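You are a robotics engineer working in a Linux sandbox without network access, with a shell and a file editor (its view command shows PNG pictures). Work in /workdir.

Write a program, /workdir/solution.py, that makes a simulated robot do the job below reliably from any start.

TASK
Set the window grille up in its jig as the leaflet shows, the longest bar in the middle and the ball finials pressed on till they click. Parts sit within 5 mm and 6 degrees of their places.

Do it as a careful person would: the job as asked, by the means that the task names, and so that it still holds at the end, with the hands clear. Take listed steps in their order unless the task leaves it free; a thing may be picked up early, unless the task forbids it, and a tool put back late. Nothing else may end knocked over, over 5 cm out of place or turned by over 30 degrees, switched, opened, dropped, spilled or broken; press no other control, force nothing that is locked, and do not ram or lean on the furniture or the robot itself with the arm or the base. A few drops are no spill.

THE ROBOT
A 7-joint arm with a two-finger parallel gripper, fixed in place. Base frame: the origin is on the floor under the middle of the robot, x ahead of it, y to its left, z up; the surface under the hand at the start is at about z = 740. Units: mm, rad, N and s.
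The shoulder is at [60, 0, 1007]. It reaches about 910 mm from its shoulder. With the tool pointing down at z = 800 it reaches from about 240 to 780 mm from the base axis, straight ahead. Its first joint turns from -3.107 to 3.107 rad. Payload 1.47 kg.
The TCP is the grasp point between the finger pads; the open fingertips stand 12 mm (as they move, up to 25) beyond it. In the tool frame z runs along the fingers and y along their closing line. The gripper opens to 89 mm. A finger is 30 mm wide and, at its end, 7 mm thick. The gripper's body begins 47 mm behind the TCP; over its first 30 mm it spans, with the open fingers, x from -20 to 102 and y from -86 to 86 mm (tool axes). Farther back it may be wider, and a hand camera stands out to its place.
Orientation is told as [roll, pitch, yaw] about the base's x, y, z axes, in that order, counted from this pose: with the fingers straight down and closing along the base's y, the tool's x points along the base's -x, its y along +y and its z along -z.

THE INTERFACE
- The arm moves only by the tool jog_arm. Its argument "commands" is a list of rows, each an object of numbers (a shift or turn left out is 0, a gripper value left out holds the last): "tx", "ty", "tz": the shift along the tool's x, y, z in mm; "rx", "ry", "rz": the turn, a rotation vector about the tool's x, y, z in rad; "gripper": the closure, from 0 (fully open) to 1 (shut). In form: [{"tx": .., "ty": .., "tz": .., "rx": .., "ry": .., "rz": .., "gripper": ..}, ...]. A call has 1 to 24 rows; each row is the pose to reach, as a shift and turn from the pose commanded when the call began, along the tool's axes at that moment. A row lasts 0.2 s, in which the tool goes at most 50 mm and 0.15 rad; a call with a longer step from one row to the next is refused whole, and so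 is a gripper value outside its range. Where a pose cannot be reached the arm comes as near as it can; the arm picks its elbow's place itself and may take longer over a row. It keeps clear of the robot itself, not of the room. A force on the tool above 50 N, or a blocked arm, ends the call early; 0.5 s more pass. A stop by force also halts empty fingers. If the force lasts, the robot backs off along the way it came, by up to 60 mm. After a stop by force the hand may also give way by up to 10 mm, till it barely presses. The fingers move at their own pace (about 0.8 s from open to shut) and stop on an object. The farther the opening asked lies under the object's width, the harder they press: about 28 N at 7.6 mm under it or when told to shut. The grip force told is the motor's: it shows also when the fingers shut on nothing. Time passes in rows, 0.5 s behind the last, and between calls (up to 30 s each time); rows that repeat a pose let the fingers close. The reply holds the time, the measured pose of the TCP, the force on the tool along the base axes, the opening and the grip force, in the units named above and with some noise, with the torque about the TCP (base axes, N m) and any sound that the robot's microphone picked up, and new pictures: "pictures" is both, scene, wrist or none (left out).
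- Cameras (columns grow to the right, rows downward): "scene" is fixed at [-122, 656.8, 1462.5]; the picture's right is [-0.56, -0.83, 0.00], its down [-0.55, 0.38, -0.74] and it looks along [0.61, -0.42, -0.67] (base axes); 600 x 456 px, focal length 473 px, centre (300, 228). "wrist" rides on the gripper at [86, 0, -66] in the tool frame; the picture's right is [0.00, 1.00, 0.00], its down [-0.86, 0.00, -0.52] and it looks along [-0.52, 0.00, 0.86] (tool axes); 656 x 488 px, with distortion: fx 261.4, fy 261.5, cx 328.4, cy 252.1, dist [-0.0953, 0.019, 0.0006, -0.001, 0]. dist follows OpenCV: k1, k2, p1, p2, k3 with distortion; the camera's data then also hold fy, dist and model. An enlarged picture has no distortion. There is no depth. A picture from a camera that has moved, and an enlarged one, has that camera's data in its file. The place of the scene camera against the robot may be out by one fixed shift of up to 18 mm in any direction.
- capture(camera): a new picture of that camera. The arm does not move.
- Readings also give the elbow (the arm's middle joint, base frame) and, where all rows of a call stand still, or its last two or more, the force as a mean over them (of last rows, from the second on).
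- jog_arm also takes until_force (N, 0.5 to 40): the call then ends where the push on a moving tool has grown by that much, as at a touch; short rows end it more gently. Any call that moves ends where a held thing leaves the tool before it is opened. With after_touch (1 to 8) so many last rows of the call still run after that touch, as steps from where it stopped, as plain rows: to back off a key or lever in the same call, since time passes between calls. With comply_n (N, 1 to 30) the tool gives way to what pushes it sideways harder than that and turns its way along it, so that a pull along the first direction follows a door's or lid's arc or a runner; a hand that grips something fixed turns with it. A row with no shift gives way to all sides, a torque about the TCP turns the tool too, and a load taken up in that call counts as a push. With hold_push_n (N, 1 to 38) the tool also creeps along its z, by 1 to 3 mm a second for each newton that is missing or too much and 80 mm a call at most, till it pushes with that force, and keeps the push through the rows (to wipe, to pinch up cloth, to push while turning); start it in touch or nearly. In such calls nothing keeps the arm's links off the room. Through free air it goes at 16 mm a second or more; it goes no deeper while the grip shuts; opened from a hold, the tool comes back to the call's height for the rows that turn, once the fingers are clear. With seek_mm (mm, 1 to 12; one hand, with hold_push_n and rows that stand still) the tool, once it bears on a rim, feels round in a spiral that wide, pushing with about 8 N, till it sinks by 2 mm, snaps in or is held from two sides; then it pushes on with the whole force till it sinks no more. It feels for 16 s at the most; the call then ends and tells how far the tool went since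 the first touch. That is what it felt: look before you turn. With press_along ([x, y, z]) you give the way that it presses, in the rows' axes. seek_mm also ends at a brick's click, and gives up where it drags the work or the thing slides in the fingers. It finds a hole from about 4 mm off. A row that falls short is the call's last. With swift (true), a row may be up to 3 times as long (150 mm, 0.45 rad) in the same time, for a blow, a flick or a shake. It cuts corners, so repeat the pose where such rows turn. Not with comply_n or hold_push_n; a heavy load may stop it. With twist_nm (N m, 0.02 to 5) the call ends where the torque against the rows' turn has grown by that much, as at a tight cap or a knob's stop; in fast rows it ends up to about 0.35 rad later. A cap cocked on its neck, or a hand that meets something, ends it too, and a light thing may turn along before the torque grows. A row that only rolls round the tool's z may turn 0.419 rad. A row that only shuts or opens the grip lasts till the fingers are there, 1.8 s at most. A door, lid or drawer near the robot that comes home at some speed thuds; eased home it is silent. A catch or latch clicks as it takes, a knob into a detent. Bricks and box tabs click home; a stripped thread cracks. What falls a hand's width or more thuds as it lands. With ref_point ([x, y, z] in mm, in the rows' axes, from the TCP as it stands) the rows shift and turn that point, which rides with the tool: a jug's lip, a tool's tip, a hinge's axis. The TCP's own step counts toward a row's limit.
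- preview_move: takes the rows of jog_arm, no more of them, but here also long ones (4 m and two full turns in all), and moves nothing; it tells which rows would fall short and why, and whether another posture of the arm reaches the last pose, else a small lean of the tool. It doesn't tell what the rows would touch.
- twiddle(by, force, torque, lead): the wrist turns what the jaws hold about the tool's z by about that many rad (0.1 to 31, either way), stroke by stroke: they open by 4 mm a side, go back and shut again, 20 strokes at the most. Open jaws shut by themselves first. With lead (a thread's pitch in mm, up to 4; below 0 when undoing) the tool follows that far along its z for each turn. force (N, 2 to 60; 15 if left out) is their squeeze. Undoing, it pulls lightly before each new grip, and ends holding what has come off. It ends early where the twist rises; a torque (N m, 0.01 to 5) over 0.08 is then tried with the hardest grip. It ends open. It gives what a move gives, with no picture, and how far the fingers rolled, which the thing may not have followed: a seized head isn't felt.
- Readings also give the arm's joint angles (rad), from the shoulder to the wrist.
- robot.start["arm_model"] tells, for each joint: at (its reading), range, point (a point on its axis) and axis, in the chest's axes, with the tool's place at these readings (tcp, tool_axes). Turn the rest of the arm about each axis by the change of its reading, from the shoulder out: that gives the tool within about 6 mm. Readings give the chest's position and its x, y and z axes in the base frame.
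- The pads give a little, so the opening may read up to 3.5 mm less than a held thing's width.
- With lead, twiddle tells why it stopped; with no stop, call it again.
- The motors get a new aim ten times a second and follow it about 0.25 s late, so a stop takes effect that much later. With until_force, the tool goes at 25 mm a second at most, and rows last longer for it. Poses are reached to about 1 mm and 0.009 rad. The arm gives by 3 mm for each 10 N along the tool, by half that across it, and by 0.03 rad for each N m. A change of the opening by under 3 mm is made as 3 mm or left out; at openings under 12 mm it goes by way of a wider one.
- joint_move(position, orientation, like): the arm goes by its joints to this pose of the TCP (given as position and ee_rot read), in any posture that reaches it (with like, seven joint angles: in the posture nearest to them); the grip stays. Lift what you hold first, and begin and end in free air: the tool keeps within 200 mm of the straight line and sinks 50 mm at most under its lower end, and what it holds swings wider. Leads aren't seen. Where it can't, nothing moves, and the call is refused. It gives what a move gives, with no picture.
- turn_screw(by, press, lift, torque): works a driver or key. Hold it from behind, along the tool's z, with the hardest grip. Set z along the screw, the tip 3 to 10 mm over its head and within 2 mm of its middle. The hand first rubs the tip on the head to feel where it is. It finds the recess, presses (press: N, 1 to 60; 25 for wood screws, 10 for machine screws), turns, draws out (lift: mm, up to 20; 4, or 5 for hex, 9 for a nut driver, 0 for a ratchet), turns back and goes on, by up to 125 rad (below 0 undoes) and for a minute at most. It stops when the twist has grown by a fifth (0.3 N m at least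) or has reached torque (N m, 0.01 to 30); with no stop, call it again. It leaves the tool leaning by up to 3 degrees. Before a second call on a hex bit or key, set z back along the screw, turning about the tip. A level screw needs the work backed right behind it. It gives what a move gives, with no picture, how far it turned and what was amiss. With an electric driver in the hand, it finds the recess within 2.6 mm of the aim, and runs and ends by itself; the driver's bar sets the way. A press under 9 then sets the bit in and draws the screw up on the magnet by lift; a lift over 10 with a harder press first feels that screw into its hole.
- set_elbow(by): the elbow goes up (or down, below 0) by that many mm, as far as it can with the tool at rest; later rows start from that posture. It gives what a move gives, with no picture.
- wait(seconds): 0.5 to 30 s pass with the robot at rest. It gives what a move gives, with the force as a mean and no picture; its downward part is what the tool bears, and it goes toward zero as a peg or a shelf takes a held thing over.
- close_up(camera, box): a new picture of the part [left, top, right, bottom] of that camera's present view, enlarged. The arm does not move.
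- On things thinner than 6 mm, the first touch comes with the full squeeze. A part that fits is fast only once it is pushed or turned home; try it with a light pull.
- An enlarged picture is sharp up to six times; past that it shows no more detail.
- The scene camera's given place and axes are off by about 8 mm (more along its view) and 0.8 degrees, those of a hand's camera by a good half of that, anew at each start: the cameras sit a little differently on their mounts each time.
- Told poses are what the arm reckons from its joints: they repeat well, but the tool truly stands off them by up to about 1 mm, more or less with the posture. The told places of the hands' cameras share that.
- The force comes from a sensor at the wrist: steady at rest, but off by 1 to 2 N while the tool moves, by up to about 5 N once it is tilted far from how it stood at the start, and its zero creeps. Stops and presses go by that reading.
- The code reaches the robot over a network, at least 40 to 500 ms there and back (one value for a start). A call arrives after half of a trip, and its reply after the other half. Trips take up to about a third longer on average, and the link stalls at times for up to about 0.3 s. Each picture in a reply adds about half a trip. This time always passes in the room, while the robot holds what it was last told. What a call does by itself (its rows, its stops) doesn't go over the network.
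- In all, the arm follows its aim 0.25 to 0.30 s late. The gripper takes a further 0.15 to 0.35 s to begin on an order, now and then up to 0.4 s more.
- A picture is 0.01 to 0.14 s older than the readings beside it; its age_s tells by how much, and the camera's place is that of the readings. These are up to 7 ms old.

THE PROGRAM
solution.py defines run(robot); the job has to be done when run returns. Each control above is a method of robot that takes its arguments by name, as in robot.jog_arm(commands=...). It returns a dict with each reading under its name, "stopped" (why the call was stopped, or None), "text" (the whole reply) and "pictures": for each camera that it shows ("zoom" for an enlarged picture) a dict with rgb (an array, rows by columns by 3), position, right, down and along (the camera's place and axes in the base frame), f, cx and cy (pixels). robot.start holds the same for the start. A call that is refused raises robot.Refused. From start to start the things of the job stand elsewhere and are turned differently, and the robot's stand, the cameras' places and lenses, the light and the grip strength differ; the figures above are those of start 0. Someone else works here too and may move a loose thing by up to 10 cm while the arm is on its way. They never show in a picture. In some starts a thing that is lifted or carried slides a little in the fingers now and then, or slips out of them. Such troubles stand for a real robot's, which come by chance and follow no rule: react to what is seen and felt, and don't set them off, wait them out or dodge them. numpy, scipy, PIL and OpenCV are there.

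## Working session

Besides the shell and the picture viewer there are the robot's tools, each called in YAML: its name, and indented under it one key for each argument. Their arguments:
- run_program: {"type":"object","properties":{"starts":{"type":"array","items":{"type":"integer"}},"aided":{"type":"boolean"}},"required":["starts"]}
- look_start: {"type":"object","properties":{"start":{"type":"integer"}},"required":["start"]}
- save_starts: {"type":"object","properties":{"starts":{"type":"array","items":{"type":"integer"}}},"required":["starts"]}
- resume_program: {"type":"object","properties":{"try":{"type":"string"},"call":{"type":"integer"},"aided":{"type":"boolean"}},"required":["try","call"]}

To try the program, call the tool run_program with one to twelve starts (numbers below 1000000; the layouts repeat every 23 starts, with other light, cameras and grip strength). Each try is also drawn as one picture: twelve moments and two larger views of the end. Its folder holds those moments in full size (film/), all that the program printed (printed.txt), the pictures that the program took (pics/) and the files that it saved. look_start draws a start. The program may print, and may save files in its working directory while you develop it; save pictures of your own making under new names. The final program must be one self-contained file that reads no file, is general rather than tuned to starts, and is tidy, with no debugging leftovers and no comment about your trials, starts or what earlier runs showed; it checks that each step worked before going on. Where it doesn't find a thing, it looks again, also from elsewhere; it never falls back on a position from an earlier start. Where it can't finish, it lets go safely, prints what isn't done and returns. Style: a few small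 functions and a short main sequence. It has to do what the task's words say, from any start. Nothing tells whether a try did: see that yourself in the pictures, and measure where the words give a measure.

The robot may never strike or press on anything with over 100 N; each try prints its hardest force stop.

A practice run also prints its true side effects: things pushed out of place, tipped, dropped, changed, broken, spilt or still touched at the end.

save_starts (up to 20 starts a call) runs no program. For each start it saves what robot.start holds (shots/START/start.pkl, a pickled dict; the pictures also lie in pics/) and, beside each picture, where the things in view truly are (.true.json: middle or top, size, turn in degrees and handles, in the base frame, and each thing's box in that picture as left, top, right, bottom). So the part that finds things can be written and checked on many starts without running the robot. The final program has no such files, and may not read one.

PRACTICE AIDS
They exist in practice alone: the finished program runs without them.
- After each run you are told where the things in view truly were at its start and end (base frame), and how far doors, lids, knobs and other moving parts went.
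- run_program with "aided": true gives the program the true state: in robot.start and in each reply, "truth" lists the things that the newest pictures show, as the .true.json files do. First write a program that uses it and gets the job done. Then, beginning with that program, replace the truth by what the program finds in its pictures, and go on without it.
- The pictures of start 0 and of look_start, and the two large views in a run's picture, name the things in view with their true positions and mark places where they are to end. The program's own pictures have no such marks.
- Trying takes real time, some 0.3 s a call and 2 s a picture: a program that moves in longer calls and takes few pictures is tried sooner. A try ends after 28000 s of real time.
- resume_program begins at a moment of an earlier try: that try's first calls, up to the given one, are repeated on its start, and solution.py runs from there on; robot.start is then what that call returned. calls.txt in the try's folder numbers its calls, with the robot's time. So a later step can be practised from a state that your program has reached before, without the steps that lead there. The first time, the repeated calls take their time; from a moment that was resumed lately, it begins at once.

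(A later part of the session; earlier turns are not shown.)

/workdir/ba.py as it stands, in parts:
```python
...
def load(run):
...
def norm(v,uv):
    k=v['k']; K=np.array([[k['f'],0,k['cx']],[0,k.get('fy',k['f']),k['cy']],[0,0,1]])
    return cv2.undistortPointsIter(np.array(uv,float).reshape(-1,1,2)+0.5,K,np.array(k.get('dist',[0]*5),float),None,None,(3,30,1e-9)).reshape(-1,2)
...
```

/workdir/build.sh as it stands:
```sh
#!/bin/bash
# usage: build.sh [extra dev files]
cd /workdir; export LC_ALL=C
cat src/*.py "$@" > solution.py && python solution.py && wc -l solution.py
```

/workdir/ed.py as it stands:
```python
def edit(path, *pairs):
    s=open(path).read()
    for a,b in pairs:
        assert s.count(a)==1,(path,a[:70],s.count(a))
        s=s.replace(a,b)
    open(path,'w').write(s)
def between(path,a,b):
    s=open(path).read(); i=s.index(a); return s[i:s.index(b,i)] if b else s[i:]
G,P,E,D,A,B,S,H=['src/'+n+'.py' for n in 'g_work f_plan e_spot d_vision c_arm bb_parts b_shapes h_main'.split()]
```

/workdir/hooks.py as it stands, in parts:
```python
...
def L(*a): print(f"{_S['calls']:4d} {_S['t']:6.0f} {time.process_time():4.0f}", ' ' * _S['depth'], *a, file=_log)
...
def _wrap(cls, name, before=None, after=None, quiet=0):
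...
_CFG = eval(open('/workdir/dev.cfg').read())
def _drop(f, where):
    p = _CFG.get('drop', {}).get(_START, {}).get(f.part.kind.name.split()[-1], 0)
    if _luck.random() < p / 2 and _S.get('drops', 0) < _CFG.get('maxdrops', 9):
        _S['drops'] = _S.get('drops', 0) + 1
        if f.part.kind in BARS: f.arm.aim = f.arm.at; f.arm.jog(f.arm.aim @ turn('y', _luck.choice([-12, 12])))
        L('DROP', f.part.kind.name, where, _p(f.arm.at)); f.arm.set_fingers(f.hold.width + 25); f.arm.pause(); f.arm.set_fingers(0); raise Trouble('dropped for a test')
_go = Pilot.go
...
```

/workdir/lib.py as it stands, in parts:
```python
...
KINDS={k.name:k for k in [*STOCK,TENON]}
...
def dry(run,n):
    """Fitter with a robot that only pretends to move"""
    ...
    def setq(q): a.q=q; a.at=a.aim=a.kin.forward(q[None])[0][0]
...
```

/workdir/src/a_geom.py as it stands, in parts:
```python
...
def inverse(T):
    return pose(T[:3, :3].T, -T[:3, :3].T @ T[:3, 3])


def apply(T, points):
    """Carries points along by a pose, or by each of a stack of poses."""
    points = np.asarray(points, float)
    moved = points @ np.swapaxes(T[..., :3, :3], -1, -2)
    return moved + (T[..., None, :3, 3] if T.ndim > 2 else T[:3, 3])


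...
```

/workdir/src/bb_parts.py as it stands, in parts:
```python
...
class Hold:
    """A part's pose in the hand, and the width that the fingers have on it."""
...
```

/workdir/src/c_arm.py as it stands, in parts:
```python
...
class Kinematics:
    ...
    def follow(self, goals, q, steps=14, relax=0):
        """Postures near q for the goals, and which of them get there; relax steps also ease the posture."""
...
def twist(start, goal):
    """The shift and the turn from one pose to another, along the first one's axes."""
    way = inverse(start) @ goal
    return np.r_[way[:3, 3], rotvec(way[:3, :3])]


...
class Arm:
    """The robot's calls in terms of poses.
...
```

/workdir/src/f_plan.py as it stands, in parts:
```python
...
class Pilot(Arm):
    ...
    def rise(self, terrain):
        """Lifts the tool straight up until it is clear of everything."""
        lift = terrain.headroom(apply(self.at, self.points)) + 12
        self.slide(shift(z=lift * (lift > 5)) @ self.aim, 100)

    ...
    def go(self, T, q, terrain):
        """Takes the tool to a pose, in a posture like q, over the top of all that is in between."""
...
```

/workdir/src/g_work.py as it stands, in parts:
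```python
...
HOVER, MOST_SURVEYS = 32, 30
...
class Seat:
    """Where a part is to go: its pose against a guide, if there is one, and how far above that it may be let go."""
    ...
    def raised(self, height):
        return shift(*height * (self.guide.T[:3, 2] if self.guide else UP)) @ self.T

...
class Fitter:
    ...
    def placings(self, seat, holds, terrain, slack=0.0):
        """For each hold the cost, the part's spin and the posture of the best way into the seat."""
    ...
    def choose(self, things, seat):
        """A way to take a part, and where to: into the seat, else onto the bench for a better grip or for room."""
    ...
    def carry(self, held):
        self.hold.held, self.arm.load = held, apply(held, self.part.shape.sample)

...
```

```bash
cd /workdir && cat hooks.py lib.py an.py lg.py sheet.py
```

```text
# ---- development hooks (not part of the final program)
import os, pickle, time, traceback
os.makedirs('dev', exist_ok=True)
_log = open('dev/log.txt', 'w', buffering=1); _S = dict(t=0, n=0, pic=0, truth=None, depth=0, calls=0, fitter=None, quiet=0)
np.set_printoptions(suppress=True, precision=1, linewidth=200)
def L(*a): print(f"{_S['calls']:4d} {_S['t']:6.0f} {time.process_time():4.0f}", ' ' * _S['depth'], *a, file=_log)
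def _rel(T):
    f = _S['fitter']; j = [t for t in f.bench.fixtures if t.kind is JIG] if f and f.bench else []
    return inverse(j[0].T) @ T if j else T
def _p(T): return str(_rel(T)[:3, 3])
def _draw(view, things, others):
    im = np.clip(view.rgb, 0, 255).astype('u1')
    for t in things:
        P, _ = outline(t, view, [o for o in others if o is not t], 500)
        for p in (view.project(P) if len(P) else []): cv2.circle(im, (int(round(p[0] * 16)), int(round(p[1] * 16))), 8, (0, 255, 0), -1, cv2.LINE_AA, 4)
    return im
class _Spy:
    def __init__(s, robot): s.r = robot; s.start = robot.start; s.Refused = robot.Refused
    def __getattr__(s, name):
        def call(**k):
            try: r = getattr(s.r, name)(**k)
            except s.Refused as e: L('REFUSED', name, e); raise
            _S['calls'] += 1; _S['t'] = r.get('t', _S['t'])
            if r.get('truth'): _S['truth'] = r['truth']
            if r.get('stopped') or 'heard' in r['text'] or 'out of reach' in r['text']:
                L('  ~', name, str(r.get('stopped')).replace('stopped in ', '').replace('the force on the tool ', 'F ')[:24], *[x[:60] for x in r['text'].split('\n') if 'heard' in x or 'reach' in x], 'z', r['position'][2], 'F', r['force'], 'op', r['opening'])
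            return r
        return call
def _err(thing):
    tr = [(np.subtract(thing.middle, u['centre']), u) for u in _S['truth'] or [] if thing.kind.name.replace(' bar', '') in u['name']]
    if not tr: return ''
    e, u = min(tr, key=lambda x: np.linalg.norm(x[0]))
    return f"e={e} tilt {u.get('tilt')}" if np.linalg.norm(e) < 25 else ''
_fit = fit
def fit(thing, views, others, shifts, turns, frame=None):
    T0 = thing.T; m = _fit(thing, views, others, shifts, turns, frame); axes = np.eye(3)
    if _S['quiet']: _S.get('ms', []).append(m); return m
    _S['n'] += 1; d = axes.T @ (thing.place - T0[:3, 3]); r = np.degrees(axes.T @ rotvec(thing.T[:3, :3] @ T0[:3, :3].T))
    if shifts[0] != 3 and turns[2] != 0.1:
        L(f"fit#{_S['n']} {thing.kind.name} m={m:.2f} d={d} r={r}", _err(thing))
        cv2.imwrite(f"dev/f{_S['n']:04d}.jpg", np.hstack([_draw(v, [thing], others) for v in views[-2:]])[..., ::-1])
    pickle.dump(dict(kind=thing.kind.name, T0=T0, T=thing.T, views=[v.id for v in views], others=[(o.kind.name, o.T) for o in others], shifts=shifts, turns=turns, frame=frame, m=m, truth=_S['truth']), open(f"dev/f{_S['n']:04d}.pkl", 'wb'))
    return m
_fl = fit_likeliest
def fit_likeliest(thing, *a):
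    if a[2][0] == 3: _S['quiet'] += 1; m = _fl(thing, *a); _S['quiet'] -= 1; return m
    T0 = thing.T; _S['quiet'] += 1; _S['ms'] = []; m = _fl(thing, *a); _S['quiet'] -= 1
    if np.linalg.norm(rotvec(T0[:3, :3].T @ thing.T[:3, :3])) > 0.25 or (thing.kind in BARS and thing.T[2, 2] < 0.8): L('lookalike', thing.kind.name, np.round(_S['ms'], 2).tolist())
    fit(Thing(thing.kind, thing.T), *a); return m
_vi = View.__init__
def _view(self, picture, tool, opening, mount=np.eye(4)):
    _vi(self, picture, tool, opening, mount); _S['pic'] += 1; self.id = _S['pic']
    pickle.dump((dict(picture, rgb=cv2.imencode('.jpg', picture['rgb'], [1, 97])[1]), tool, opening, mount), open(f'dev/v{self.id:04d}.pkl', 'wb'))
View.__init__ = _view
def _wrap(cls, name, before=None, after=None, quiet=0):
    old = getattr(cls, name)
    def new(self, *a, **k):
        if before: L(name, before(self, *a, **k))
        _S['depth'] += 1; _S['quiet'] += quiet
        try: r = old(self, *a, **k)
        except Trouble as e: L('TROUBLE in', name, e); raise
        finally: _S['depth'] -= 1; _S['quiet'] -= quiet
        if after: L(name, '->', after(self, r))
        return r
    setattr(cls, name, new)
def _hand(T): T = _rel(T); return f'{T[:3,3]} yaw {heading(np.cross(UP, T[:3,1])):.0f} tilt {np.degrees(np.arcsin(T[2,0])):.0f}'
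def _state(f): 
    b = f.bench; return dict(wood=b.wood, mount=b.mount, height=b.height, top=b.top.astype('f2'), q=f.arm.q, **{n: [(t.kind.name, t.T, t.examined) for t in getattr(b, n)] for n in ('fixtures', 'loose', 'mounted')})
def _save(f, seat, *a, **k):
    pickle.dump(_state(f), open(f"dev/s{_S['calls']:04d}.pkl", 'wb')); return f'==== {seat.kind.name} {_p(seat.T)}'
_wrap(Bench, 'best', None, lambda b, r: ' '.join(f'{t.kind.name} {t.middle.round()}' for t in r), 1)
_wrap(Fitter, 'survey', lambda f, **k: _count('survey'))
_wrap(Fitter, 'install', _save)
_wrap(Fitter, 'examine', lambda f, t: f'{t.kind.name} {_p(t.T)}', lambda f, r: r)
_wrap(Fitter, 'plans', None, lambda f, r: f'{len(r)} best {r[0][0]:.1f} held {r[0][2].held[:3,3]}' if r else 'none')
_wrap(Fitter, 'take', lambda f, t, h, T, q: f'{t.kind.name} {_hand(T)}', lambda f, r: f'op {f.arm.opening} held {f.hold.held[:3,3]}')
_wrap(Fitter, 'put', lambda f, s: '')
_wrap(Fitter, 'lower', lambda f, T, e: _hand(T), lambda f, r: f'{r} {_p(f.arm.at)} F {f.arm.force}')
_wrap(Fitter, 'press', None, lambda f, r: r)
_wrap(Fitter, 'lay_down', lambda f: '')
_wrap(Fitter, 'blocker', lambda f, t: '', lambda f, r: r.kind.name)
_wrap(Fitter, 'trace', lambda f, t, s: '')
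_wrap(Fitter, 'feel_down', lambda f: '')
_wrap(Arm, 'seek', lambda a: '')
_wrap(Fitter, 'find_urgent', None, lambda f, r: [(t.kind.name, _p(t.T)) for t in f.urgent])
_search = search
def search(thing, *a):
    T0 = thing.T; _S['quiet'] += 1; _search(thing, *a); _S['quiet'] -= 1
    if thing.T is not T0: L('search moved', thing.kind.name, thing.place - T0[:3, 3], np.degrees(rotvec(T0[:3, :3].T @ thing.T[:3, :3])))
_wrap(Fitter, 'sits', lambda f, t, s: '', lambda f, r: r)
class _Stop(Exception): pass
_CFG = eval(open('/workdir/dev.cfg').read())
def _drop(f, where):
    p = _CFG.get('drop', {}).get(_START, {}).get(f.part.kind.name.split()[-1], 0)
    if _luck.random() < p / 2 and _S.get('drops', 0) < _CFG.get('maxdrops', 9):
        _S['drops'] = _S.get('drops', 0) + 1
        if f.part.kind in BARS: f.arm.aim = f.arm.at; f.arm.jog(f.arm.aim @ turn('y', _luck.choice([-12, 12])))
        L('DROP', f.part.kind.name, where, _p(f.arm.at)); f.arm.set_fingers(f.hold.width + 25); f.arm.pause(); f.arm.set_fingers(0); raise Trouble('dropped for a test')
_go = Pilot.go
def _go2(a, T, q, terrain):
    f = _S['fitter']
    if not f.part: return _go(a, T, q, terrain)
    _drop(f, 'lift'); sw = a.swing
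    def swing(p):
        sw(a.q + (p - a.q) * _luck.uniform(0.1, 1)); _drop(f, 'way'); sw(p)
    if _START in _CFG.get('drop', {}): a.swing = swing
    try: _go(a, T, q, terrain)
    finally: a.__dict__.pop('swing', None)
Pilot.go = _go2
def _count(name):
    _S[name] = _S.get(name, 0) + 1
    if _S[name] > _CFG[name]: raise _Stop(name)
    return ''
_wrap(Fitter, 'recover', lambda f: _count('recover'))
def _chk(f, *v):
    _S['h0'] = f.hold.held; _S['ms'] = []; _S['n'] += 1
    pickle.dump(dict(kind=f.part.kind.name, T0=f.arm.at @ f.hold.held, at=f.arm.at, views=[x.id for x in v], others=[], truth=_S['truth']), open(f"dev/f{_S['n']:04d}.pkl", 'wb'))
_ch = Fitter.check_hold
def _check(f, *v):
    _chk(f, *v); _S['quiet'] += 1
    try: _ch(f, *v)
    finally:
        _S['quiet'] -= 1; h0, h = _S['h0'], inverse(f.arm.at) @ f.part.T
        L(f"hold#{_S['n']} m={'/'.join(f'{m*100:.0f}' for m in _S['ms'])} d={(h - h0)[:3, 3]} r={np.degrees(rotvec(h[:3, :3] @ h0[:3, :3].T))} op={f.arm.opening}", _err(f.part))
        cv2.imwrite(f"dev/f{_S['n']:04d}.jpg", np.hstack([_draw(x.carried(f.arm.at), [f.part], []) for x in v])[..., ::-1])
Fitter.check_hold = _check
_fi = Fitter.__init__
def _init(self, robot): _fi(self, robot); _S['fitter'] = self
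Fitter.__init__ = _init
_run = run
def _resume(robot):
    d, n = open('/workdir/resume.txt').read().split(); d = f'/workdir/runs/{d}/dev'; n = int(n)
    st, b = pickle.load(open(f'{d}/start.pkl', 'rb')), pickle.load(open(f'{d}/s{n:04d}.pkl', 'rb')); _S['calls'] = n
    now = dict(robot.start); robot.start = st; K = {k.name: k for k in STOCK}
    def init(self, r):
        _init(self, r); self.arm.read(now); self.arm.aim = self.arm.at
        B = self.bench = Bench.__new__(Bench); B.mistakes = []
        B.wood, B.mount, B.height, B.top = b['wood'], b['mount'], b['height'], b['top'].astype('f4')
        for name in ('fixtures', 'loose', 'mounted'):
            setattr(B, name, [Thing(K[k], T) for k, T, _ in b[name]])
            for t, (_, _, e) in zip(getattr(B, name), b[name]): t.examined = e
        done = list(B.mounted); inst = self.install
        self.take_stock = lambda: None; self.make_room = lambda: None; sv = self.survey
        def first(): self.survey = sv
        self.survey = first
        def install(seat, **k):
            if not done: return inst(seat, **k)
            seat.part = done.pop(0); return seat.part
        self.install = install
    Fitter.__init__ = init
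def run(robot):
    cv2.setNumThreads(1)
    if robot.start['t'] > 1: _resume(robot)
    global _START, _luck, build
    _START = int(os.getcwd().split('start')[-1].split('_')[0]); L('start', _START, os.getcwd()); _luck = np.random.default_rng(_START + 100 + _CFG.get('seed', 0))
    pickle.dump({k: v for k, v in robot.start.items()}, open('dev/start.pkl', 'wb'))
    try: _run(_Spy(robot))
    except _Stop as e: L('STOP', e)
    except Exception: L(traceback.format_exc()); print('CRASH', traceback.format_exc()[-300:])
    import resource; L('end', resource.getrusage(0).ru_maxrss // 1000, 'MB')
import pickle,time,sys,glob
for f in ('a_geom','b_shapes','bb_parts','c_arm','d_vision','e_spot','f_plan','g_work','h_main'):
    try: src=open(f'/workdir/src/{f}.py').read()
    except FileNotFoundError: continue
    exec(compile(src,f,'exec'))
np.set_printoptions(suppress=True,precision=2,linewidth=170)
def draw(view,things,others=(),S=1,crop=None):
    im=cv2.resize(np.clip(view.rgb,0,255).astype('u1'),None,fx=S,fy=S,interpolation=cv2.INTER_CUBIC)
    allp=[]
    for t in things:
        P,_=outline(t,view,[o for o in others if o is not t])
        if not len(P): continue
        for p in (view.project(P)+.5)*S-.5: cv2.circle(im,(int(round(p[0]*16)),int(round(p[1]*16))),12,(0,255,0),-1,cv2.LINE_AA,4); allp.append(p)
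    if crop and allp:
        c=(np.min(allp,0)+np.max(allp,0))/2; im=cv2.getRectSubPix(im,crop,(float(int(c[0]))+.5,float(int(c[1]))+.5))
    return im
def tile(ims,cols,out):
    h=max(i.shape[0] for i in ims); w=max(i.shape[1] for i in ims)
    ims=[np.pad(i,((0,h-i.shape[0]),(0,w-i.shape[1]),(0,0))) for i in ims]; ims+=[ims[0]*0]*(-len(ims)%cols)
    cv2.imwrite(out,np.vstack([np.hstack(ims[i:i+cols]) for i in range(0,len(ims),cols)])[...,::-1])
def oldlog(run,mount):
    st,log=pickle.load(open(f'runs/{run}/log.pkl','rb')); V={}; L=st
    for i,(tag,r) in enumerate(log):
        if 'position' in r: L=r
        T=pose(Rotation.from_euler('xyz',L['ee_rot']).as_matrix()@np.diag([-1.,1,-1]),L['position'])
        for c,k in r['pictures'].items():
            if k['rgb'].shape[1]==656: V[i]=View(k,T,L['opening'],mount); V[i].truth=r.get('truth')
    return st,V
KINDS={k.name:k for k in [*STOCK,TENON]}
def restore(st,b):
    class R: pass
    r=R(); r.start=st; f=Fitter(r); B=f.bench=Bench.__new__(Bench); B.mistakes=[]
    B.wood,B.mount,B.height,B.top=b['wood'],b['mount'],b['height'],b['top'].astype('f4')
    for n in ('fixtures','loose','mounted'):
        setattr(B,n,[Thing(KINDS[k],T) for k,T,_ in b[n]])
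    return f
def loadview(run,i):
    p,tool,op,mount=pickle.load(open(f'runs/{run}/dev/v{i:04d}.pkl','rb')); return View(dict(p,rgb=cv2.imdecode(p['rgb'],1)),tool,op,mount)
def loadfit(run,n):
    d=pickle.load(open(f'runs/{run}/dev/f{n:04d}.pkl','rb')); d['V']=[loadview(run,i) for i in d['views']]
    d['O']=[Thing(KINDS[k],T) for k,T in d['others']]; d['thing']=Thing(KINDS[d['kind']],d['T0']); return d
def terr(d,t):
    tr=[np.subtract(t.middle,u['centre']) for u in d['truth'] or [] if t.kind.name.replace(' bar','') in u['name']]
    return min(tr,key=np.linalg.norm) if tr else None
def dry(run,n):
    """Fitter with a robot that only pretends to move"""
    st=pickle.load(open(f'runs/{run}/dev/start.pkl','rb')); b=pickle.load(open(f'runs/{run}/dev/s{n:04d}.pkl','rb')); f=restore(st,b); a=f.arm
    for nm in ('fixtures','loose','mounted'):
        for t,(_,_,e) in zip(getattr(f.bench,nm),b[nm]): t.examined=e
    def setq(q): a.q=q; a.at=a.aim=a.kin.forward(q[None])[0][0]
    def jog(T,*x,**k):
        q=a.q
        for s in np.linspace(0,1,6)[1:]:
            w=inverse(a.at)@T; q,ok=a.kin.follow((a.at@pose(matrix(rotvec(w[:3,:3])*s),w[:3,3]*s))[None],q[None]); q=q[0]
        setq(q)
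        if not ok[0]: print('jog short')
        return True
    a.jog=jog; a.swing=setq; a.set_fingers=lambda w:setattr(a,'opening',w); a.pause=lambda *x:None; a.view=lambda *x:None; setq(b['q']); a.setq=setq
    return f
def surveys(run):
    ids=sorted(int(f[-8:-4]) for f in glob.glob(f'runs/{run}/dev/v*.pkl'))
    full=[i for i in ids if 'dist' in pickle.load(open(f'runs/{run}/dev/v{i:04d}.pkl','rb'))[0]]
    return np.split(full,np.where(np.diff(full)>1)[0]+1)
def hull_of(b,V,colour,cell=3.0,known=None):
    cells=np.argwhere(b.top); low,high=MAP_LOW+5*cells.min(0),MAP_LOW+5*cells.max(0)
    known=[t for t in b.things if t.kind.colour!='pale'] if known is None else known
    return Hull(V,[v.uncovered(known)*b.sharpness(v)*(b.inset(v.floor_points(b.height))>5) for v in V],colour,b.wood,low,high,cell)
def distinct(kind,found,n=4):
    out=[]
    for s,T in sorted(found,key=lambda e:-e[0]):
        t=Thing(kind,T)
        if not any(clash(t,o) for _,o in out): out.append((s,t))
        if len(out)==n: break
    return out
# anomalies of runs: an.py 019
import sys,re,glob,collections,numpy as np
M=collections.defaultdict(list)
for run in sorted(glob.glob(f'/workdir/runs/{sys.argv[1]}*')):
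    print('##',run.split('/')[-1]); ctx=''; kind=''; out=[]; last=''
    for l in open(run+'/dev/log.txt'):
        m=re.match(r' *(\d+) +(\d+) +(\d+) +(.*)',l)
        if not m: out.append(l.rstrip()); continue
        n=m[1]; t=re.sub(r'\s+',' ',m[4]).replace('[ ','[').replace(' ]',']'); w=t.split()
        if w[0] in('examine','take','put','sits') and '->' not in t: ctx=w[0]
        if w[0]=='take' and '->' not in t: kind=t[5:].split(' [')[0]
        f=re.match(r'fit#(\d+) (.*) m=([\d.]+)',t)
        if f: M[(f[2].split()[-1] if 'bar' in f[2] and 'rack' not in f[2] else f[2],ctx)].append(float(f[3])); last=t
        h=re.match(r'hold#(\d+) m=(\d+)/(\d+)/(\d+)[/\d]* d=\[(.*?)\] r=\[(.*?)\]',t)
        if h:
            M[((kind.split() or ['?'])[-1],'hold')].append(max(map(int,h.groups()[1:4]))/100); d,r=(np.abs(np.array(x.split(),float)).max() for x in h.groups()[4:6])
            if d>2.5 or r>(4 if kind in('finial','ring','sleeve') else 1.5): out.append(f'{n} {kind} {t[:75]}')
        if 'examine -> False' in t: out.append(f'{n} reject {last[:32]}'+(' REAL' if 'e=' in last else ''))
        elif 'TROUBLE' in t or 'REFUSED' in t or 'STOP' in t or t.startswith(('lay_down','feel_down','seek','DROP','RECOVERED','find_urgent -> [(')) or t.startswith('end'): out.append(f'{n} {t[:90]}'+(f' t={m[2]} cpu={m[3]}' if t.startswith('end') else ''))
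        elif '-> False' in t: out.append(f'{n} {kind} {t[:15]}')
        elif t.startswith('survey') and n!='0': out.append(f'{n} survey')
        elif t.startswith('~') and 'F changed' not in t and 'snap' not in t: out.append(f'{n} {kind} {t[:80]}')
    print(' | '.join(out))
if len(sys.argv)>2:
  for k in sorted(M): print(*k,len(M[k]),np.percentile(M[k],[0,10,50]).round(2),end='; ')
import sys,re
# condensed log: lg.py RUN [from] [to] [-v]
run=sys.argv[1]; a=int(sys.argv[2]) if len(sys.argv)>2 else 0; b=int(sys.argv[3]) if len(sys.argv)>3 else 10**9
for l in open(f'/workdir/runs/{run}/dev/log.txt'):
    m=re.match(r' *(\d+) +(\d+) +(\d+) +(.*)',l)
    if not m: print(l.rstrip()); continue
    n=int(m[1]); t=m[4]
    if not a<=n<=b or t.startswith(('plans -> none','put','sits ')) and not 'False' in t: continue
    t=re.sub(r'\s+',' ',t).replace('[ ','[').replace(' ]',']').replace('-0. ','0 ').replace('0. ','0 ').replace('-0.]','0]').replace('0.]','0]').replace(' tilt 0','').replace(' tilt None','')
    print(n,t[:170])
import cv2,sys,numpy as np
run=sys.argv[1]; ims=[]
W=int(sys.argv[2])
for n in sys.argv[3:]:
    im=cv2.imread(f'/workdir/runs/{run}/dev/f{int(n):04d}.jpg')
    k=round(im.shape[1]/im.shape[0]/1.344)
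    for p in np.array_split(im,k,1):
        p=cv2.resize(p,(W,int(W/1.344)),interpolation=cv2.INTER_AREA); cv2.putText(p,n,(4,16),0,0.55,(0,255,255),1); ims.append(p)
cols=max(1,1320//W); ims+=[ims[0]*0]*(-len(ims)%cols)
cv2.imwrite('/workdir/v/sheet.png',np.vstack([np.hstack(ims[i:i+cols]) for i in range(0,len(ims),cols)]))
```

```bash
cd /workdir && ls runs | tail -30; ls runs/025*/dev/s*.pkl | head -40; df -h . | tail -1; free -m; cat t55.py | head -40
```

```text
010_start9
011_start4
012_start4
013_start4
021_start2
021_start3
021_start4
021_start5
021_start7
022_start0
022_start1
022_start7
022_start8
022_start9
023_start10
023_start11
023_start2
023_start3
023_start9
024_start1
024_start10
024_start11
024_start4
024_start9
025_start12
025_start13
025_start14
025_start15
025_start16
026_start0
runs/025_start12/dev/s0351.pkl
runs/025_start12/dev/s0423.pkl
runs/025_start12/dev/s0458.pkl
runs/025_start12/dev/s0493.pkl
runs/025_start12/dev/s0527.pkl
runs/025_start12/dev/s0561.pkl
runs/025_start12/dev/s0594.pkl
runs/025_start12/dev/s0631.pkl
runs/025_start12/dev/s0668.pkl
runs/025_start12/dev/s0705.pkl
runs/025_start12/dev/s0738.pkl
runs/025_start12/dev/s0772.pkl
runs/025_start12/dev/s0809.pkl
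runs/025_start12/dev/s0848.pkl
runs/025_start12/dev/s0938.pkl
runs/025_start12/dev/s0992.pkl
runs/025_start12/dev/s1036.pkl
runs/025_start12/dev/s1080.pkl
runs/025_start12/dev/s1122.pkl
runs/025_start12/dev/s1165.pkl
runs/025_start12/dev/start.pkl
runs/025_start13/dev/s0377.pkl
runs/025_start13/dev/s0451.pkl
runs/025_start13/dev/s0487.pkl
runs/025_start13/dev/s0518.pkl
runs/025_start13/dev/s0551.pkl
runs/025_start13/dev/s0584.pkl
runs/025_start13/dev/s0615.pkl
runs/025_start13/dev/s0913.pkl
runs/025_start13/dev/s1199.pkl
runs/025_start13/dev/start.pkl
runs/025_start14/dev/s0374.pkl
runs/025_start14/dev/s0408.pkl
runs/025_start14/dev/s0441.pkl
runs/025_start14/dev/start.pkl
runs/025_start15/dev/s0366.pkl
runs/025_start15/dev/s0402.pkl
runs/025_start15/dev/s0436.pkl
runs/025_start15/dev/s0471.pkl
runs/025_start15/dev/s0504.pkl
/dev/vda        252G  3.8G   78G   5% /
               total        used        free      shared  buff/cache   available
Mem:            3984         361        3234          13         639        3623
Swap:              0           0           0
from lib import *
import re,collections
R=collections.defaultdict(list)
for run in sys.argv[1:]:
    ss=sorted(glob.glob(f'runs/{run}/dev/s0*.pkl')); b=dry(run,int(ss[0][-8:-4])).bench
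    for m in re.finditer(r'fit#(\d+) (.*) m=.*\n(?:.*tenon.*\n)*.*examine -> (\w+)',open(f'runs/{run}/dev/log.txt').read()):
        d=loadfit(run,int(m[1])); t=Thing(KINDS[d['kind']],d['T'])
        if not t.kind.grips: continue
        sh=[]
        for v in d['V']:
            P=t.points[:150]; P=P[v.shows(P)&~hidden(P,v.eye,[v.hand]+[(o.shape,o.T) for o in d['O']])]
            if len(P)<5: continue
            c,r=v.project(P).round().astype(int).T
            sh.append((np.mean(v.likeness(t.kind.colour,b.wood)[r,c]>0),np.mean(v.likeness('wood',b.wood)[r,c]<0)))
        if sh: R[(d['kind'].split()[-1]+('-s' if t.socketed else ''),m[3])].append((*np.mean(sh,0),d['m'],run[:3]+run[9:],m[1]))
pickle.dump(dict(R),open(f'v/t55_{sys.argv[1]}.pkl','wb'))
```

```bash
cd /workdir && cat > t56.py <<'EOF'
# offline: how often is skim feasible, and how high above the terrain do loads travel
from lib import *
import re
out=[]
for run in sys.argv[1:]:
    ss=sorted(glob.glob(f'runs/{run}/dev/s0*.pkl')+glob.glob(f'runs/{run}/dev/s1*.pkl'))
    for s,s2 in zip(ss,ss[1:]):
        n=int(s[-8:-4]); f=dry(run,n); a=f.arm; b=f.bench
        b2=pickle.load(open(s2,'rb'))
        if len(b2['mounted'])<=len(b.mounted): continue
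        k,T,_=b2['mounted'][len(b.mounted)]; kind=KINDS[k]
        seat=Seat(kind,T,drop={'sleeve':85,'rail':55 if len(b.mounted)<12 else 15}.get(k,4) if b.mounted else 4)
        f.setbacks=0
        try: (thing,hold,Tt,q),goal=f.choose([t for t in b.loose if t.kind is kind],seat)
        except Exception as e: print('no plan',k,e); continue
        a.setq(q); a.opening=hold.width; b.loose.remove(thing); f.part=thing; f.hold=Hold(hold.held,hold.width); f.carry(inverse(a.at)@thing.T)
        terrain=b.terrain(); a.rise(terrain)
        cost,spin,q=f.placings(goal,[f.hold],terrain,2)[0]
        if not np.isfinite(cost): print('no placing'); continue
        entry=goal.entry(terrain); Tg=goal.raised(entry+HOVER)@spin@inverse(f.hold.held)
        log=[]
        def trail(poses):
            q=a.q
            steps=np.array([twist(x,y) for x,y in zip([a.at,*poses],poses)])
            for P in poses: q=a.kin.follow(P[None],q[None])[0][0]
            a.setq(q); lows=apply(poses,a.load)[:,:,2].min(1)-b.height
            log.append(f'skim n={len(poses)} step {np.linalg.norm(steps[:,:3],axis=1).max():.0f} {np.linalg.norm(steps[:,3:],axis=1).max():.2f} low {np.percentile(lows,[0,25,50,75,100]).round()}')
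        a.trail=trail
        def swing(p): log.append(f'swing {np.abs(p-a.q).max():.2f}'); a.setq(p)
        a.swing=swing
        t0=time.time()
        try: a.go(Tg,q,terrain)
        except Trouble as e: log.append(str(e))
        print(run[9:],k,' | '.join(log),f'{time.time()-t0:.1f}s')
EOF
export OMP_NUM_THREADS=1; (timeout 500 python t56.py 025_start12 025_start15 > v/a.txt 2>&1 &  timeout 500 python t56.py 025_start16 024_start9 > v/b.txt 2>&1; wait); cat v/a.txt v/b.txt
```

```text
12 rail skim n=18 step 27 0.00 low [67. 67. 67. 67. 87.] | swing 0.04 0.1s
12 short bar skim n=28 step 23 0.06 low [67. 67. 67. 67. 89.] | swing 0.38 0.2s
12 short bar skim n=23 step 21 0.07 low [67. 67. 67. 69. 89.] | swing 0.25 0.2s
12 medium bar skim n=29 step 24 0.05 low [67. 67. 67. 67. 89.] | swing 0.39 0.2s
12 medium bar skim n=27 step 23 0.06 low [67. 67. 67. 67. 88.] | swing 0.35 0.2s
12 long bar skim n=24 step 26 0.00 low [67. 67. 67. 67. 88.] | swing 0.21 0.1s
12 sleeve skim n=39 step 32 0.06 low [ 67. 116. 212. 237. 262.] | swing 0.45 0.2s
12 sleeve skim n=70 step 33 0.06 low [ 67.  67.  67. 198. 281.] | swing 0.46 0.4s
12 sleeve skim n=21 step 34 0.04 low [ 67.  67.  67. 136. 232.] | swing 0.24 0.1s
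12 rail skim n=41 step 34 0.04 low [ 67.  67.  67. 178. 281.] | swing 0.57 0.3s
12 ring skim n=34 step 33 0.06 low [ 67.  69. 136. 237. 262.] | swing 0.40 0.2s
12 ring skim n=29 step 32 0.07 low [ 67. 110. 185. 233. 262.] | swing 0.41 0.2s
12 ring skim n=36 step 30 0.08 low [ 71. 144. 251. 261. 262.] | swing 0.15 0.2s
12 ring skim n=43 step 11 0.06 low [67. 67. 68. 69. 70.] | swing 0.66 0.3s
12 rail skim n=43 step 31 0.07 low [ 68.  69. 162. 233. 281.] | swing 0.39 0.3s
12 finial skim n=44 step 31 0.07 low [ 67. 161. 212. 235. 237.] | swing 0.37 0.3s
12 finial skim n=50 step 27 0.07 low [ 67. 165. 222. 245. 262.] | swing 0.58 0.3s
12 finial skim n=33 step 31 0.07 low [ 67.  68.  93. 220. 257.] | swing 0.51 0.2s
12 finial skim n=57 step 32 0.04 low [ 67.  67. 174. 237. 256.] | swing 0.04 0.3s
15 rail skim n=45 step 20 0.07 low [ 67.  67.  68.  90. 102.] | swing 0.65 0.3s
15 short bar skim n=28 step 23 0.06 low [67. 67. 67. 67. 89.] | swing 0.37 0.2s
15 short bar skim n=23 step 21 0.07 low [67. 67. 67. 77. 88.] | swing 0.17 0.2s
15 medium bar skim n=30 step 24 0.05 low [67. 67. 67. 67. 88.] | swing 0.38 0.2s
15 medium bar skim n=27 step 23 0.06 low [67. 67. 67. 77. 88.] | swing 0.29 0.2s
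15 long bar skim n=24 step 27 0.00 low [67. 67. 67. 67. 88.] | swing 0.24 0.2s
15 sleeve skim n=33 step 33 0.05 low [ 67.  67. 175. 236. 261.] | swing 0.58 0.2s
15 sleeve swing 1.46 0.1s
15 sleeve skim n=11 step 30 0.07 low [ 77. 152. 211. 211. 231.] | swing 0.12 0.1s
15 rail skim n=46 step 31 0.07 low [ 67.  67. 196. 236. 281.] | swing 0.60 0.3s
15 ring skim n=40 step 33 0.05 low [ 67.  67. 107. 195. 245.] | swing 0.58 0.2s
15 ring skim n=52 step 31 0.07 low [ 67.  67. 122. 236. 261.] | swing 0.51 0.3s
15 ring skim n=20 step 34 0.03 low [ 67.  67.  67. 156. 257.] 0.2s
15 ring skim n=38 step 5 0.08 low [67. 69. 69. 71. 74.] | swing 0.43 0.3s
15 rail skim n=20 step 35 0.00 low [151. 212. 254. 261. 281.] | swing 0.26 0.2s
15 finial skim n=36 step 32 0.07 low [ 67.  67.  69.  77. 232.] | swing 0.08 0.2s
15 finial skim n=47 step 32 0.07 low [ 68.  70. 231. 235. 259.] | swing 0.82 0.3s
15 finial skim n=35 step 31 0.07 low [ 67.  69.  91. 235. 256.] | swing 0.08 0.2s
15 finial swing 2.47 0.1s
16 rail skim n=18 step 27 0.00 low [67. 67. 67. 67. 86.] | swing 0.03 0.1s
16 short bar skim n=28 step 24 0.06 low [67. 67. 67. 67. 89.] | swing 0.35 0.2s
16 short bar skim n=23 step 22 0.07 low [67. 67. 67. 68. 89.] | swing 0.30 0.2s
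16 medium bar skim n=29 step 24 0.06 low [67. 67. 67. 67. 89.] | swing 0.39 0.2s
16 medium bar skim n=27 step 23 0.06 low [67. 67. 67. 67. 88.] | swing 0.08 0.2s
16 long bar skim n=24 step 27 0.01 low [67. 67. 67. 67. 88.] | swing 0.17 0.1s
16 sleeve skim n=17 step 32 0.06 low [ 67.  75. 135. 182. 232.] | swing 0.12 0.1s
16 sleeve swing 2.22 0.1s
16 sleeve skim n=27 step 31 0.06 low [ 67.  67.  67. 135. 232.] | swing 0.27 0.2s
16 rail skim n=51 step 32 0.06 low [ 67.  67.  77. 212. 281.] | swing 0.77 0.3s
16 ring skim n=45 step 33 0.06 low [ 67.  67.  67. 174. 253.] | swing 0.66 0.3s
16 ring skim n=37 step 31 0.07 low [ 67.  67. 209. 237. 262.] | swing 0.45 0.3s
16 ring skim n=26 step 31 0.07 low [ 67.  67.  79. 201. 261.] | swing 0.23 0.2s
16 ring skim n=25 step 13 0.06 low [67. 67. 67. 68. 68.] | swing 0.29 0.2s
16 rail skim n=44 step 31 0.08 low [ 68.  70. 114. 216. 281.] | swing 0.30 0.2s
16 finial swing 2.18 0.1s
16 finial skim n=40 step 32 0.05 low [ 67.  68. 205. 236. 253.] | swing 0.02 0.3s
16 finial skim n=50 step 22 0.08 low [ 67.  95. 160. 196. 257.] | swing 0.27 0.3s
16 finial skim n=31 step 34 0.03 low [ 67.  67.  67. 153. 208.] | swing 0.02 0.2s
9 rail skim n=19 step 25 0.00 low [67. 67. 67. 67. 86.] | swing 0.23 0.1s
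9 short bar skim n=28 step 23 0.06 low [67. 67. 67. 67. 89.] | swing 0.37 0.2s
9 short bar skim n=23 step 21 0.07 low [67. 67. 67. 68. 89.] | swing 0.17 0.2s
9 medium bar skim n=30 step 24 0.05 low [67. 67. 67. 67. 89.] | swing 0.38 0.2s
9 medium bar skim n=27 step 23 0.06 low [67. 67. 67. 67. 88.] | swing 0.29 0.2s
9 long bar skim n=32 step 24 0.05 low [67. 67. 67. 67. 88.] | swing 0.02 0.2s
9 sleeve skim n=35 step 33 0.05 low [ 67.  67. 141. 237. 261.] | swing 0.62 0.2s
9 sleeve swing 3.73 0.1s
9 sleeve skim n=37 step 31 0.07 low [ 67.  67.  67. 145. 231.] | swing 0.34 0.2s
9 rail skim n=46 step 31 0.07 low [ 67.  84. 206. 237. 281.] | swing 0.59 0.3s
9 ring skim n=23 step 33 0.05 low [ 67.  67.  67. 161. 239.] | swing 0.28 0.2s
9 ring skim n=21 step 33 0.05 low [ 67. 170. 219. 260. 262.] | swing 0.31 0.1s
9 ring skim n=12 step 31 0.06 low [111. 154. 202. 251. 254.] | swing 0.23 0.1s
9 ring skim n=40 step 30 0.07 low [ 67. 100. 175. 180. 238.] | swing 0.15 0.3s
9 rail skim n=20 step 35 0.00 low [ 71.  72. 111. 215. 281.] | swing 0.16 0.1s
9 finial skim n=37 step 31 0.07 low [ 67.  68.  70. 166. 232.] | swing 0.03 0.2s
9 finial skim n=55 step 33 0.06 low [ 67.  68.  93. 156. 236.] | swing 0.69 0.3s
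9 finial skim n=31 step 31 0.07 low [ 67.  68. 166. 214. 256.] | swing 0.35 0.2s
9 finial skim n=58 step 31 0.07 low [ 67.  72.  73. 194. 256.] | swing 0.56 0.3s
```

```bash
cd /workdir && python - <<'EOF'
from ed import *
edit('hooks.py',("""    if _START in _CFG.get('drop', {}): a.swing = swing
    try: _go(a, T, q, terrain)
    finally: a.__dict__.pop('swing', None)""","""    tr = a.trail
    def trail(poses):
        k = int(_luck.integers(1, max(len(poses), 2))); tr(poses[:k]); _drop(f, 'way')
        if len(poses[k:]): tr(poses[k:])
    if _START in _CFG.get('drop', {}): a.trail = trail
    try: _go(a, T, q, terrain)
    finally: a.__dict__.pop('trail', None)"""),
("""    def swing(p):
        sw(a.q + (p - a.q) * _luck.uniform(0.1, 1)); _drop(f, 'way'); sw(p)
""",""),
("_wrap(Arm, 'seek', lambda a: '')","""_wrap(Arm, 'seek', lambda a: '')
_tr, _sw = Arm.trail, Arm.swing
def _trail(a, poses):
    t, q = _S['t'], a.q; _tr(a, poses); L(f"trail {len(poses)} rows {_S['t'] - t:.1f}s off {np.linalg.norm(a.at[:3, 3] - a.aim[:3, 3]):.1f} op {a.opening}")
def _swing(a, q):
    d = np.abs(q - a.q).max(); _sw(a, q)
    if len(a.load): L(f'loaded swing {d:.2f} op {a.opening}')
Arm.trail, Arm.swing = _trail, _swing
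_wrap(Fitter, 'review', lambda f, r: str(r))"""))
EOF
./build.sh hooks.py
```

```text
1870 solution.py
```

run_program:
  starts: [13,14,27,34]

```text
start 13: the program ran to its end; ended at 2793 s after 1373 calls; force stops 0; side effects: none; picture: runs/027_start13/film.png
truly, at the start (base frame, mm): punched rail middle [500.0, -480.0, 766.0], turned -90.0 degrees; punched rail middle [544.0, -485.0, 766.0], turned -89.0 degrees; punched rail middle [601.0, -479.0, 766.0], turned -85.0 degrees; short square bar middle [605.0, 79.0, 844.0], turned -90.0 degrees; medium square bar middle [605.0, 223.0, 857.0], turned -90.0 degrees; long square bar middle [605.0, 271.0, 869.0], turned -90.0 degrees; medium square bar middle [605.0, 175.0, 857.0], turned -90.0 degrees; short square bar middle [605.0, 127.0, 844.0], turned -90.0 degrees; knuckled sleeve middle [323.0, 122.0, 770.0], turned -86.0 degrees; knuckled sleeve middle [302.0, -38.0, 770.0], turned -13.0 degrees; knuckled sleeve middle [564.0, 187.0, 770.0], turned -17.0 degrees; scroll ring middle [654.0, 291.0, 763.0], turned 142.0 degrees; scroll ring middle [549.0, 81.0, 763.0], turned -58.0 degrees; scroll ring middle [544.0, 316.0, 763.0], turned 49.0 degrees; scroll ring middle [328.0, 179.0, 763.0], turned 44.0 degrees; ball finial middle [416.0, -136.0, 750.0], turned -70.0 degrees
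truly, at the end (base frame, mm): punched rail middle [510.0, -151.0, 910.0], turned -90.0 degrees; punched rail middle [510.0, -150.0, 856.0], turned 90.0 degrees; punched rail middle [510.0, -150.0, 788.0], turned -90.0 degrees; short square bar middle [510.0, -267.0, 845.0], turned 180.0 degrees; medium square bar middle [510.0, -92.0, 857.0], turned -180.0 degrees; long square bar middle [510.0, -150.0, 869.0], turned -90.0 degrees; medium square bar middle [510.0, -208.0, 857.0], turned 180.0 degrees; short square bar middle [510.0, -34.0, 844.0], turned 0.0 degrees; knuckled sleeve middle [510.0, -150.0, 822.0], turned 10.0 degrees; knuckled sleeve middle [510.0, -266.0, 822.0], turned -78.0 degrees; knuckled sleeve middle [510.0, -34.0, 822.0], turned 2.0 degrees; scroll ring middle [509.0, -63.0, 883.0], turned -91.0 degrees; scroll ring middle [508.0, -121.0, 883.0], turned 90.0 degrees; scroll ring middle [510.0, -179.0, 883.0], turned -91.0 degrees; scroll ring middle [510.0, -239.0, 883.0], turned -91.0 degrees; ball finial middle [510.0, -92.0, 966.0], turned 27.0 degrees

start 14: the program ran to its end; ended at 2330 s after 1408 calls; force stops 0; side effects: none; picture: runs/027_start14/film.png
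truly, at the start (base frame, mm): punched rail middle [450.0, -380.0, 766.0], turned -90.0 degrees; punched rail middle [505.0, -380.0, 766.0], turned -90.0 degrees; punched rail middle [559.0, -381.0, 766.0], turned -91.0 degrees; short square bar middle [555.0, 179.0, 844.0], turned -90.0 degrees; medium square bar middle [555.0, 323.0, 857.0], turned -90.0 degrees; long square bar middle [555.0, 371.0, 869.0], turned -90.0 degrees; medium square bar middle [555.0, 275.0, 857.0], turned -90.0 degrees; short square bar middle [555.0, 227.0, 844.0], turned -90.0 degrees; knuckled sleeve middle [357.0, 21.0, 770.0], turned 166.0 degrees; knuckled sleeve middle [516.0, 119.0, 770.0], turned -117.0 degrees; knuckled sleeve middle [266.0, -28.0, 770.0], turned 48.0 degrees; scroll ring middle [422.0, 149.0, 763.0], turned -17.0 degrees; scroll ring middle [632.0, 109.0, 763.0], turned 123.0 degrees; scroll ring middle [629.0, 346.0, 763.0], turned 111.0 degrees; scroll ring middle [400.0, 437.0, 763.0], turned -100.0 degrees; ball finial middle [364.0, -67.0, 750.0], turned 136.0 degrees
truly, at the end (base frame, mm): punched rail middle [460.0, -51.0, 788.0], turned -90.0 degrees; punched rail middle [460.0, -50.0, 910.0], turned -90.0 degrees; punched rail middle [460.0, -50.0, 856.0], turned -90.0 degrees; short square bar middle [460.0, -166.0, 844.0], turned 180.0 degrees; medium square bar middle [460.0, 8.0, 857.0], turned -180.0 degrees; long square bar middle [460.0, -50.0, 869.0], turned -90.0 degrees; medium square bar middle [460.0, -108.0, 857.0], turned 180.0 degrees; short square bar middle [460.0, 66.0, 844.0], turned 180.0 degrees; knuckled sleeve middle [461.0, 66.0, 822.0], turned 94.0 degrees; knuckled sleeve middle [460.0, -50.0, 822.0], turned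 -150.0 degrees; knuckled sleeve middle [461.0, -167.0, 822.0], turned 33.0 degrees; scroll ring middle [460.0, 38.0, 883.0], turned 90.0 degrees; scroll ring middle [461.0, -79.0, 883.0], turned 89.0 degrees; scroll ring middle [460.0, -20.0, 883.0], turned 90.0 degrees; scroll ring middle [460.0, -137.0, 883.0], turned 90.0 degrees; ball finial middle [460.0, -166.0, 941.0], turned -77.0 degrees
Trying again: a move was cut short.
Trying again: the hand was stopped on its way.

start 27: the program ran to its end; ended at 6122 s after 3100 calls; force stops 0; side effects: none; picture: runs/027_start27/film.png
truly, at the start (base frame, mm): punched rail middle [500.0, -430.0, 766.0], turned -90.0 degrees; punched rail middle [560.0, -434.0, 766.0], turned -89.0 degrees; punched rail middle [610.0, -430.0, 766.0], turned -90.0 degrees; short square bar middle [605.0, 129.0, 844.0], turned -90.0 degrees; medium square bar middle [605.0, 273.0, 857.0], turned -90.0 degrees; long square bar middle [605.0, 321.0, 869.0], turned -90.0 degrees; medium square bar middle [605.0, 225.0, 857.0], turned -90.0 degrees; short square bar middle [605.0, 177.0, 844.0], turned -90.0 degrees; knuckled sleeve middle [601.0, -14.0, 770.0], turned -37.0 degrees; knuckled sleeve middle [740.0, 55.0, 770.0], turned 67.0 degrees; knuckled sleeve middle [402.0, -92.0, 770.0], turned -21.0 degrees; scroll ring middle [540.0, 102.0, 763.0], turned 94.0 degrees; scroll ring middle [553.0, 233.0, 763.0], turned 78.0 degrees; scroll ring middle [430.0, 51.0, 763.0], turned -71.0 degrees; scroll ring middle [326.0, 313.0, 763.0], turned -140.0 degrees; ball finial middle [637.0, -251.0, 750.0], turned -145.0 degrees
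truly, at the end (base frame, mm): punched rail middle [510.0, -100.0, 788.0], turned -90.0 degrees; medium square bar middle [612.0, 299.0, 891.0], turned -85.0 degrees; long square bar middle [605.0, 324.0, 870.0], turned -90.0 degrees; short square bar middle [510.0, 16.0, 844.0], turned -180.0 degrees; knuckled sleeve middle [601.0, -14.0, 770.0], turned -37.0 degrees; knuckled sleeve middle [740.0, 55.0, 770.0], turned 67.0 degrees; knuckled sleeve middle [402.0, -92.0, 770.0], turned -21.0 degrees; scroll ring middle [540.0, 102.0, 763.0], turned 94.0 degrees; scroll ring middle [553.0, 233.0, 763.0], turned 78.0 degrees; scroll ring middle [430.0, 51.0, 763.0], turned -71.0 degrees; scroll ring middle [326.0, 313.0, 763.0], turned -140.0 degrees
Trying again: dropped for a test.
Trying again: the hand was stopped on its way.
Trying again: the hand was stopped on its way.
Trying again: dropped for a test.
Trying again: the medium bar is not where it was.
Trying again: dropped for a test.
Trying again: a part cannot be taken hold of.
Trying again: a part cannot be taken hold of.
Trying again: a part cannot be taken hold of.
Trying again: a part cannot be taken hold of.
Trying again: a part cannot be taken hold of.
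Trying again: a part cannot be taken hold of.
Trying again: a part cannot be taken hold of.

start 34: the program ran to its end; ended at 2790 s after 1703 calls; force stops 0; side effects: none; picture: runs/027_start34/film.png
truly, at the start (base frame, mm): punched rail middle [728.0, 50.0, 766.0], turned -45.0 degrees; punched rail middle [756.0, 81.0, 766.0], turned -45.0 degrees; punched rail middle [798.0, 120.0, 766.0], turned -41.0 degrees; short square bar middle [407.0, 519.0, 844.0], turned -45.0 degrees; medium square bar middle [305.0, 621.0, 857.0], turned -45.0 degrees; long square bar middle [271.0, 655.0, 869.0], turned -45.0 degrees; medium square bar middle [339.0, 587.0, 857.0], turned -45.0 degrees; short square bar middle [373.0, 553.0, 844.0], turned -45.0 degrees; knuckled sleeve middle [101.0, 390.0, 770.0], turned 174.0 degrees; knuckled sleeve middle [613.0, 415.0, 770.0], turned -130.0 degrees; knuckled sleeve middle [542.0, 425.0, 770.0], turned 73.0 degrees; scroll ring middle [385.0, 646.0, 763.0], turned -76.0 degrees; scroll ring middle [250.0, 248.0, 763.0], turned -136.0 degrees; scroll ring middle [432.0, 182.0, 763.0], turned 136.0 degrees; scroll ring middle [216.0, 321.0, 763.0], turned -160.0 degrees; ball finial middle [555.0, 368.0, 750.0], turned -167.0 degrees
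truly, at the end (base frame, mm): punched rail middle [502.0, 290.0, 788.0], turned -45.0 degrees; punched rail middle [756.0, 81.0, 766.0], turned -45.0 degrees; punched rail middle [798.0, 120.0, 766.0], turned -41.0 degrees; short square bar middle [584.0, 208.0, 844.0], turned -135.0 degrees; medium square bar middle [461.0, 331.0, 857.0], turned -135.0 degrees; long square bar middle [502.0, 290.0, 869.0], turned -45.0 degrees; medium square bar middle [543.0, 249.0, 857.0], turned -135.0 degrees; short square bar middle [420.0, 373.0, 845.0], turned -135.0 degrees; knuckled sleeve middle [584.0, 209.0, 822.0], turned 39.0 degrees; knuckled sleeve middle [503.0, 291.0, 822.0], turned -22.0 degrees; knuckled sleeve middle [421.0, 373.0, 822.0], turned -146.0 degrees; scroll ring middle [385.0, 646.0, 763.0], turned -76.0 degrees; scroll ring middle [250.0, 248.0, 763.0], turned -136.0 degrees; scroll ring middle [432.0, 182.0, 763.0], turned 136.0 degrees; scroll ring middle [216.0, 321.0, 763.0], turned -160.0 degrees; ball finial middle [21.0, 562.0, 757.0], turned 63.0 degrees
Trying again: dropped for a test.
Trying again: dropped for a test.
Trying again: no sleeve is to be found.
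```

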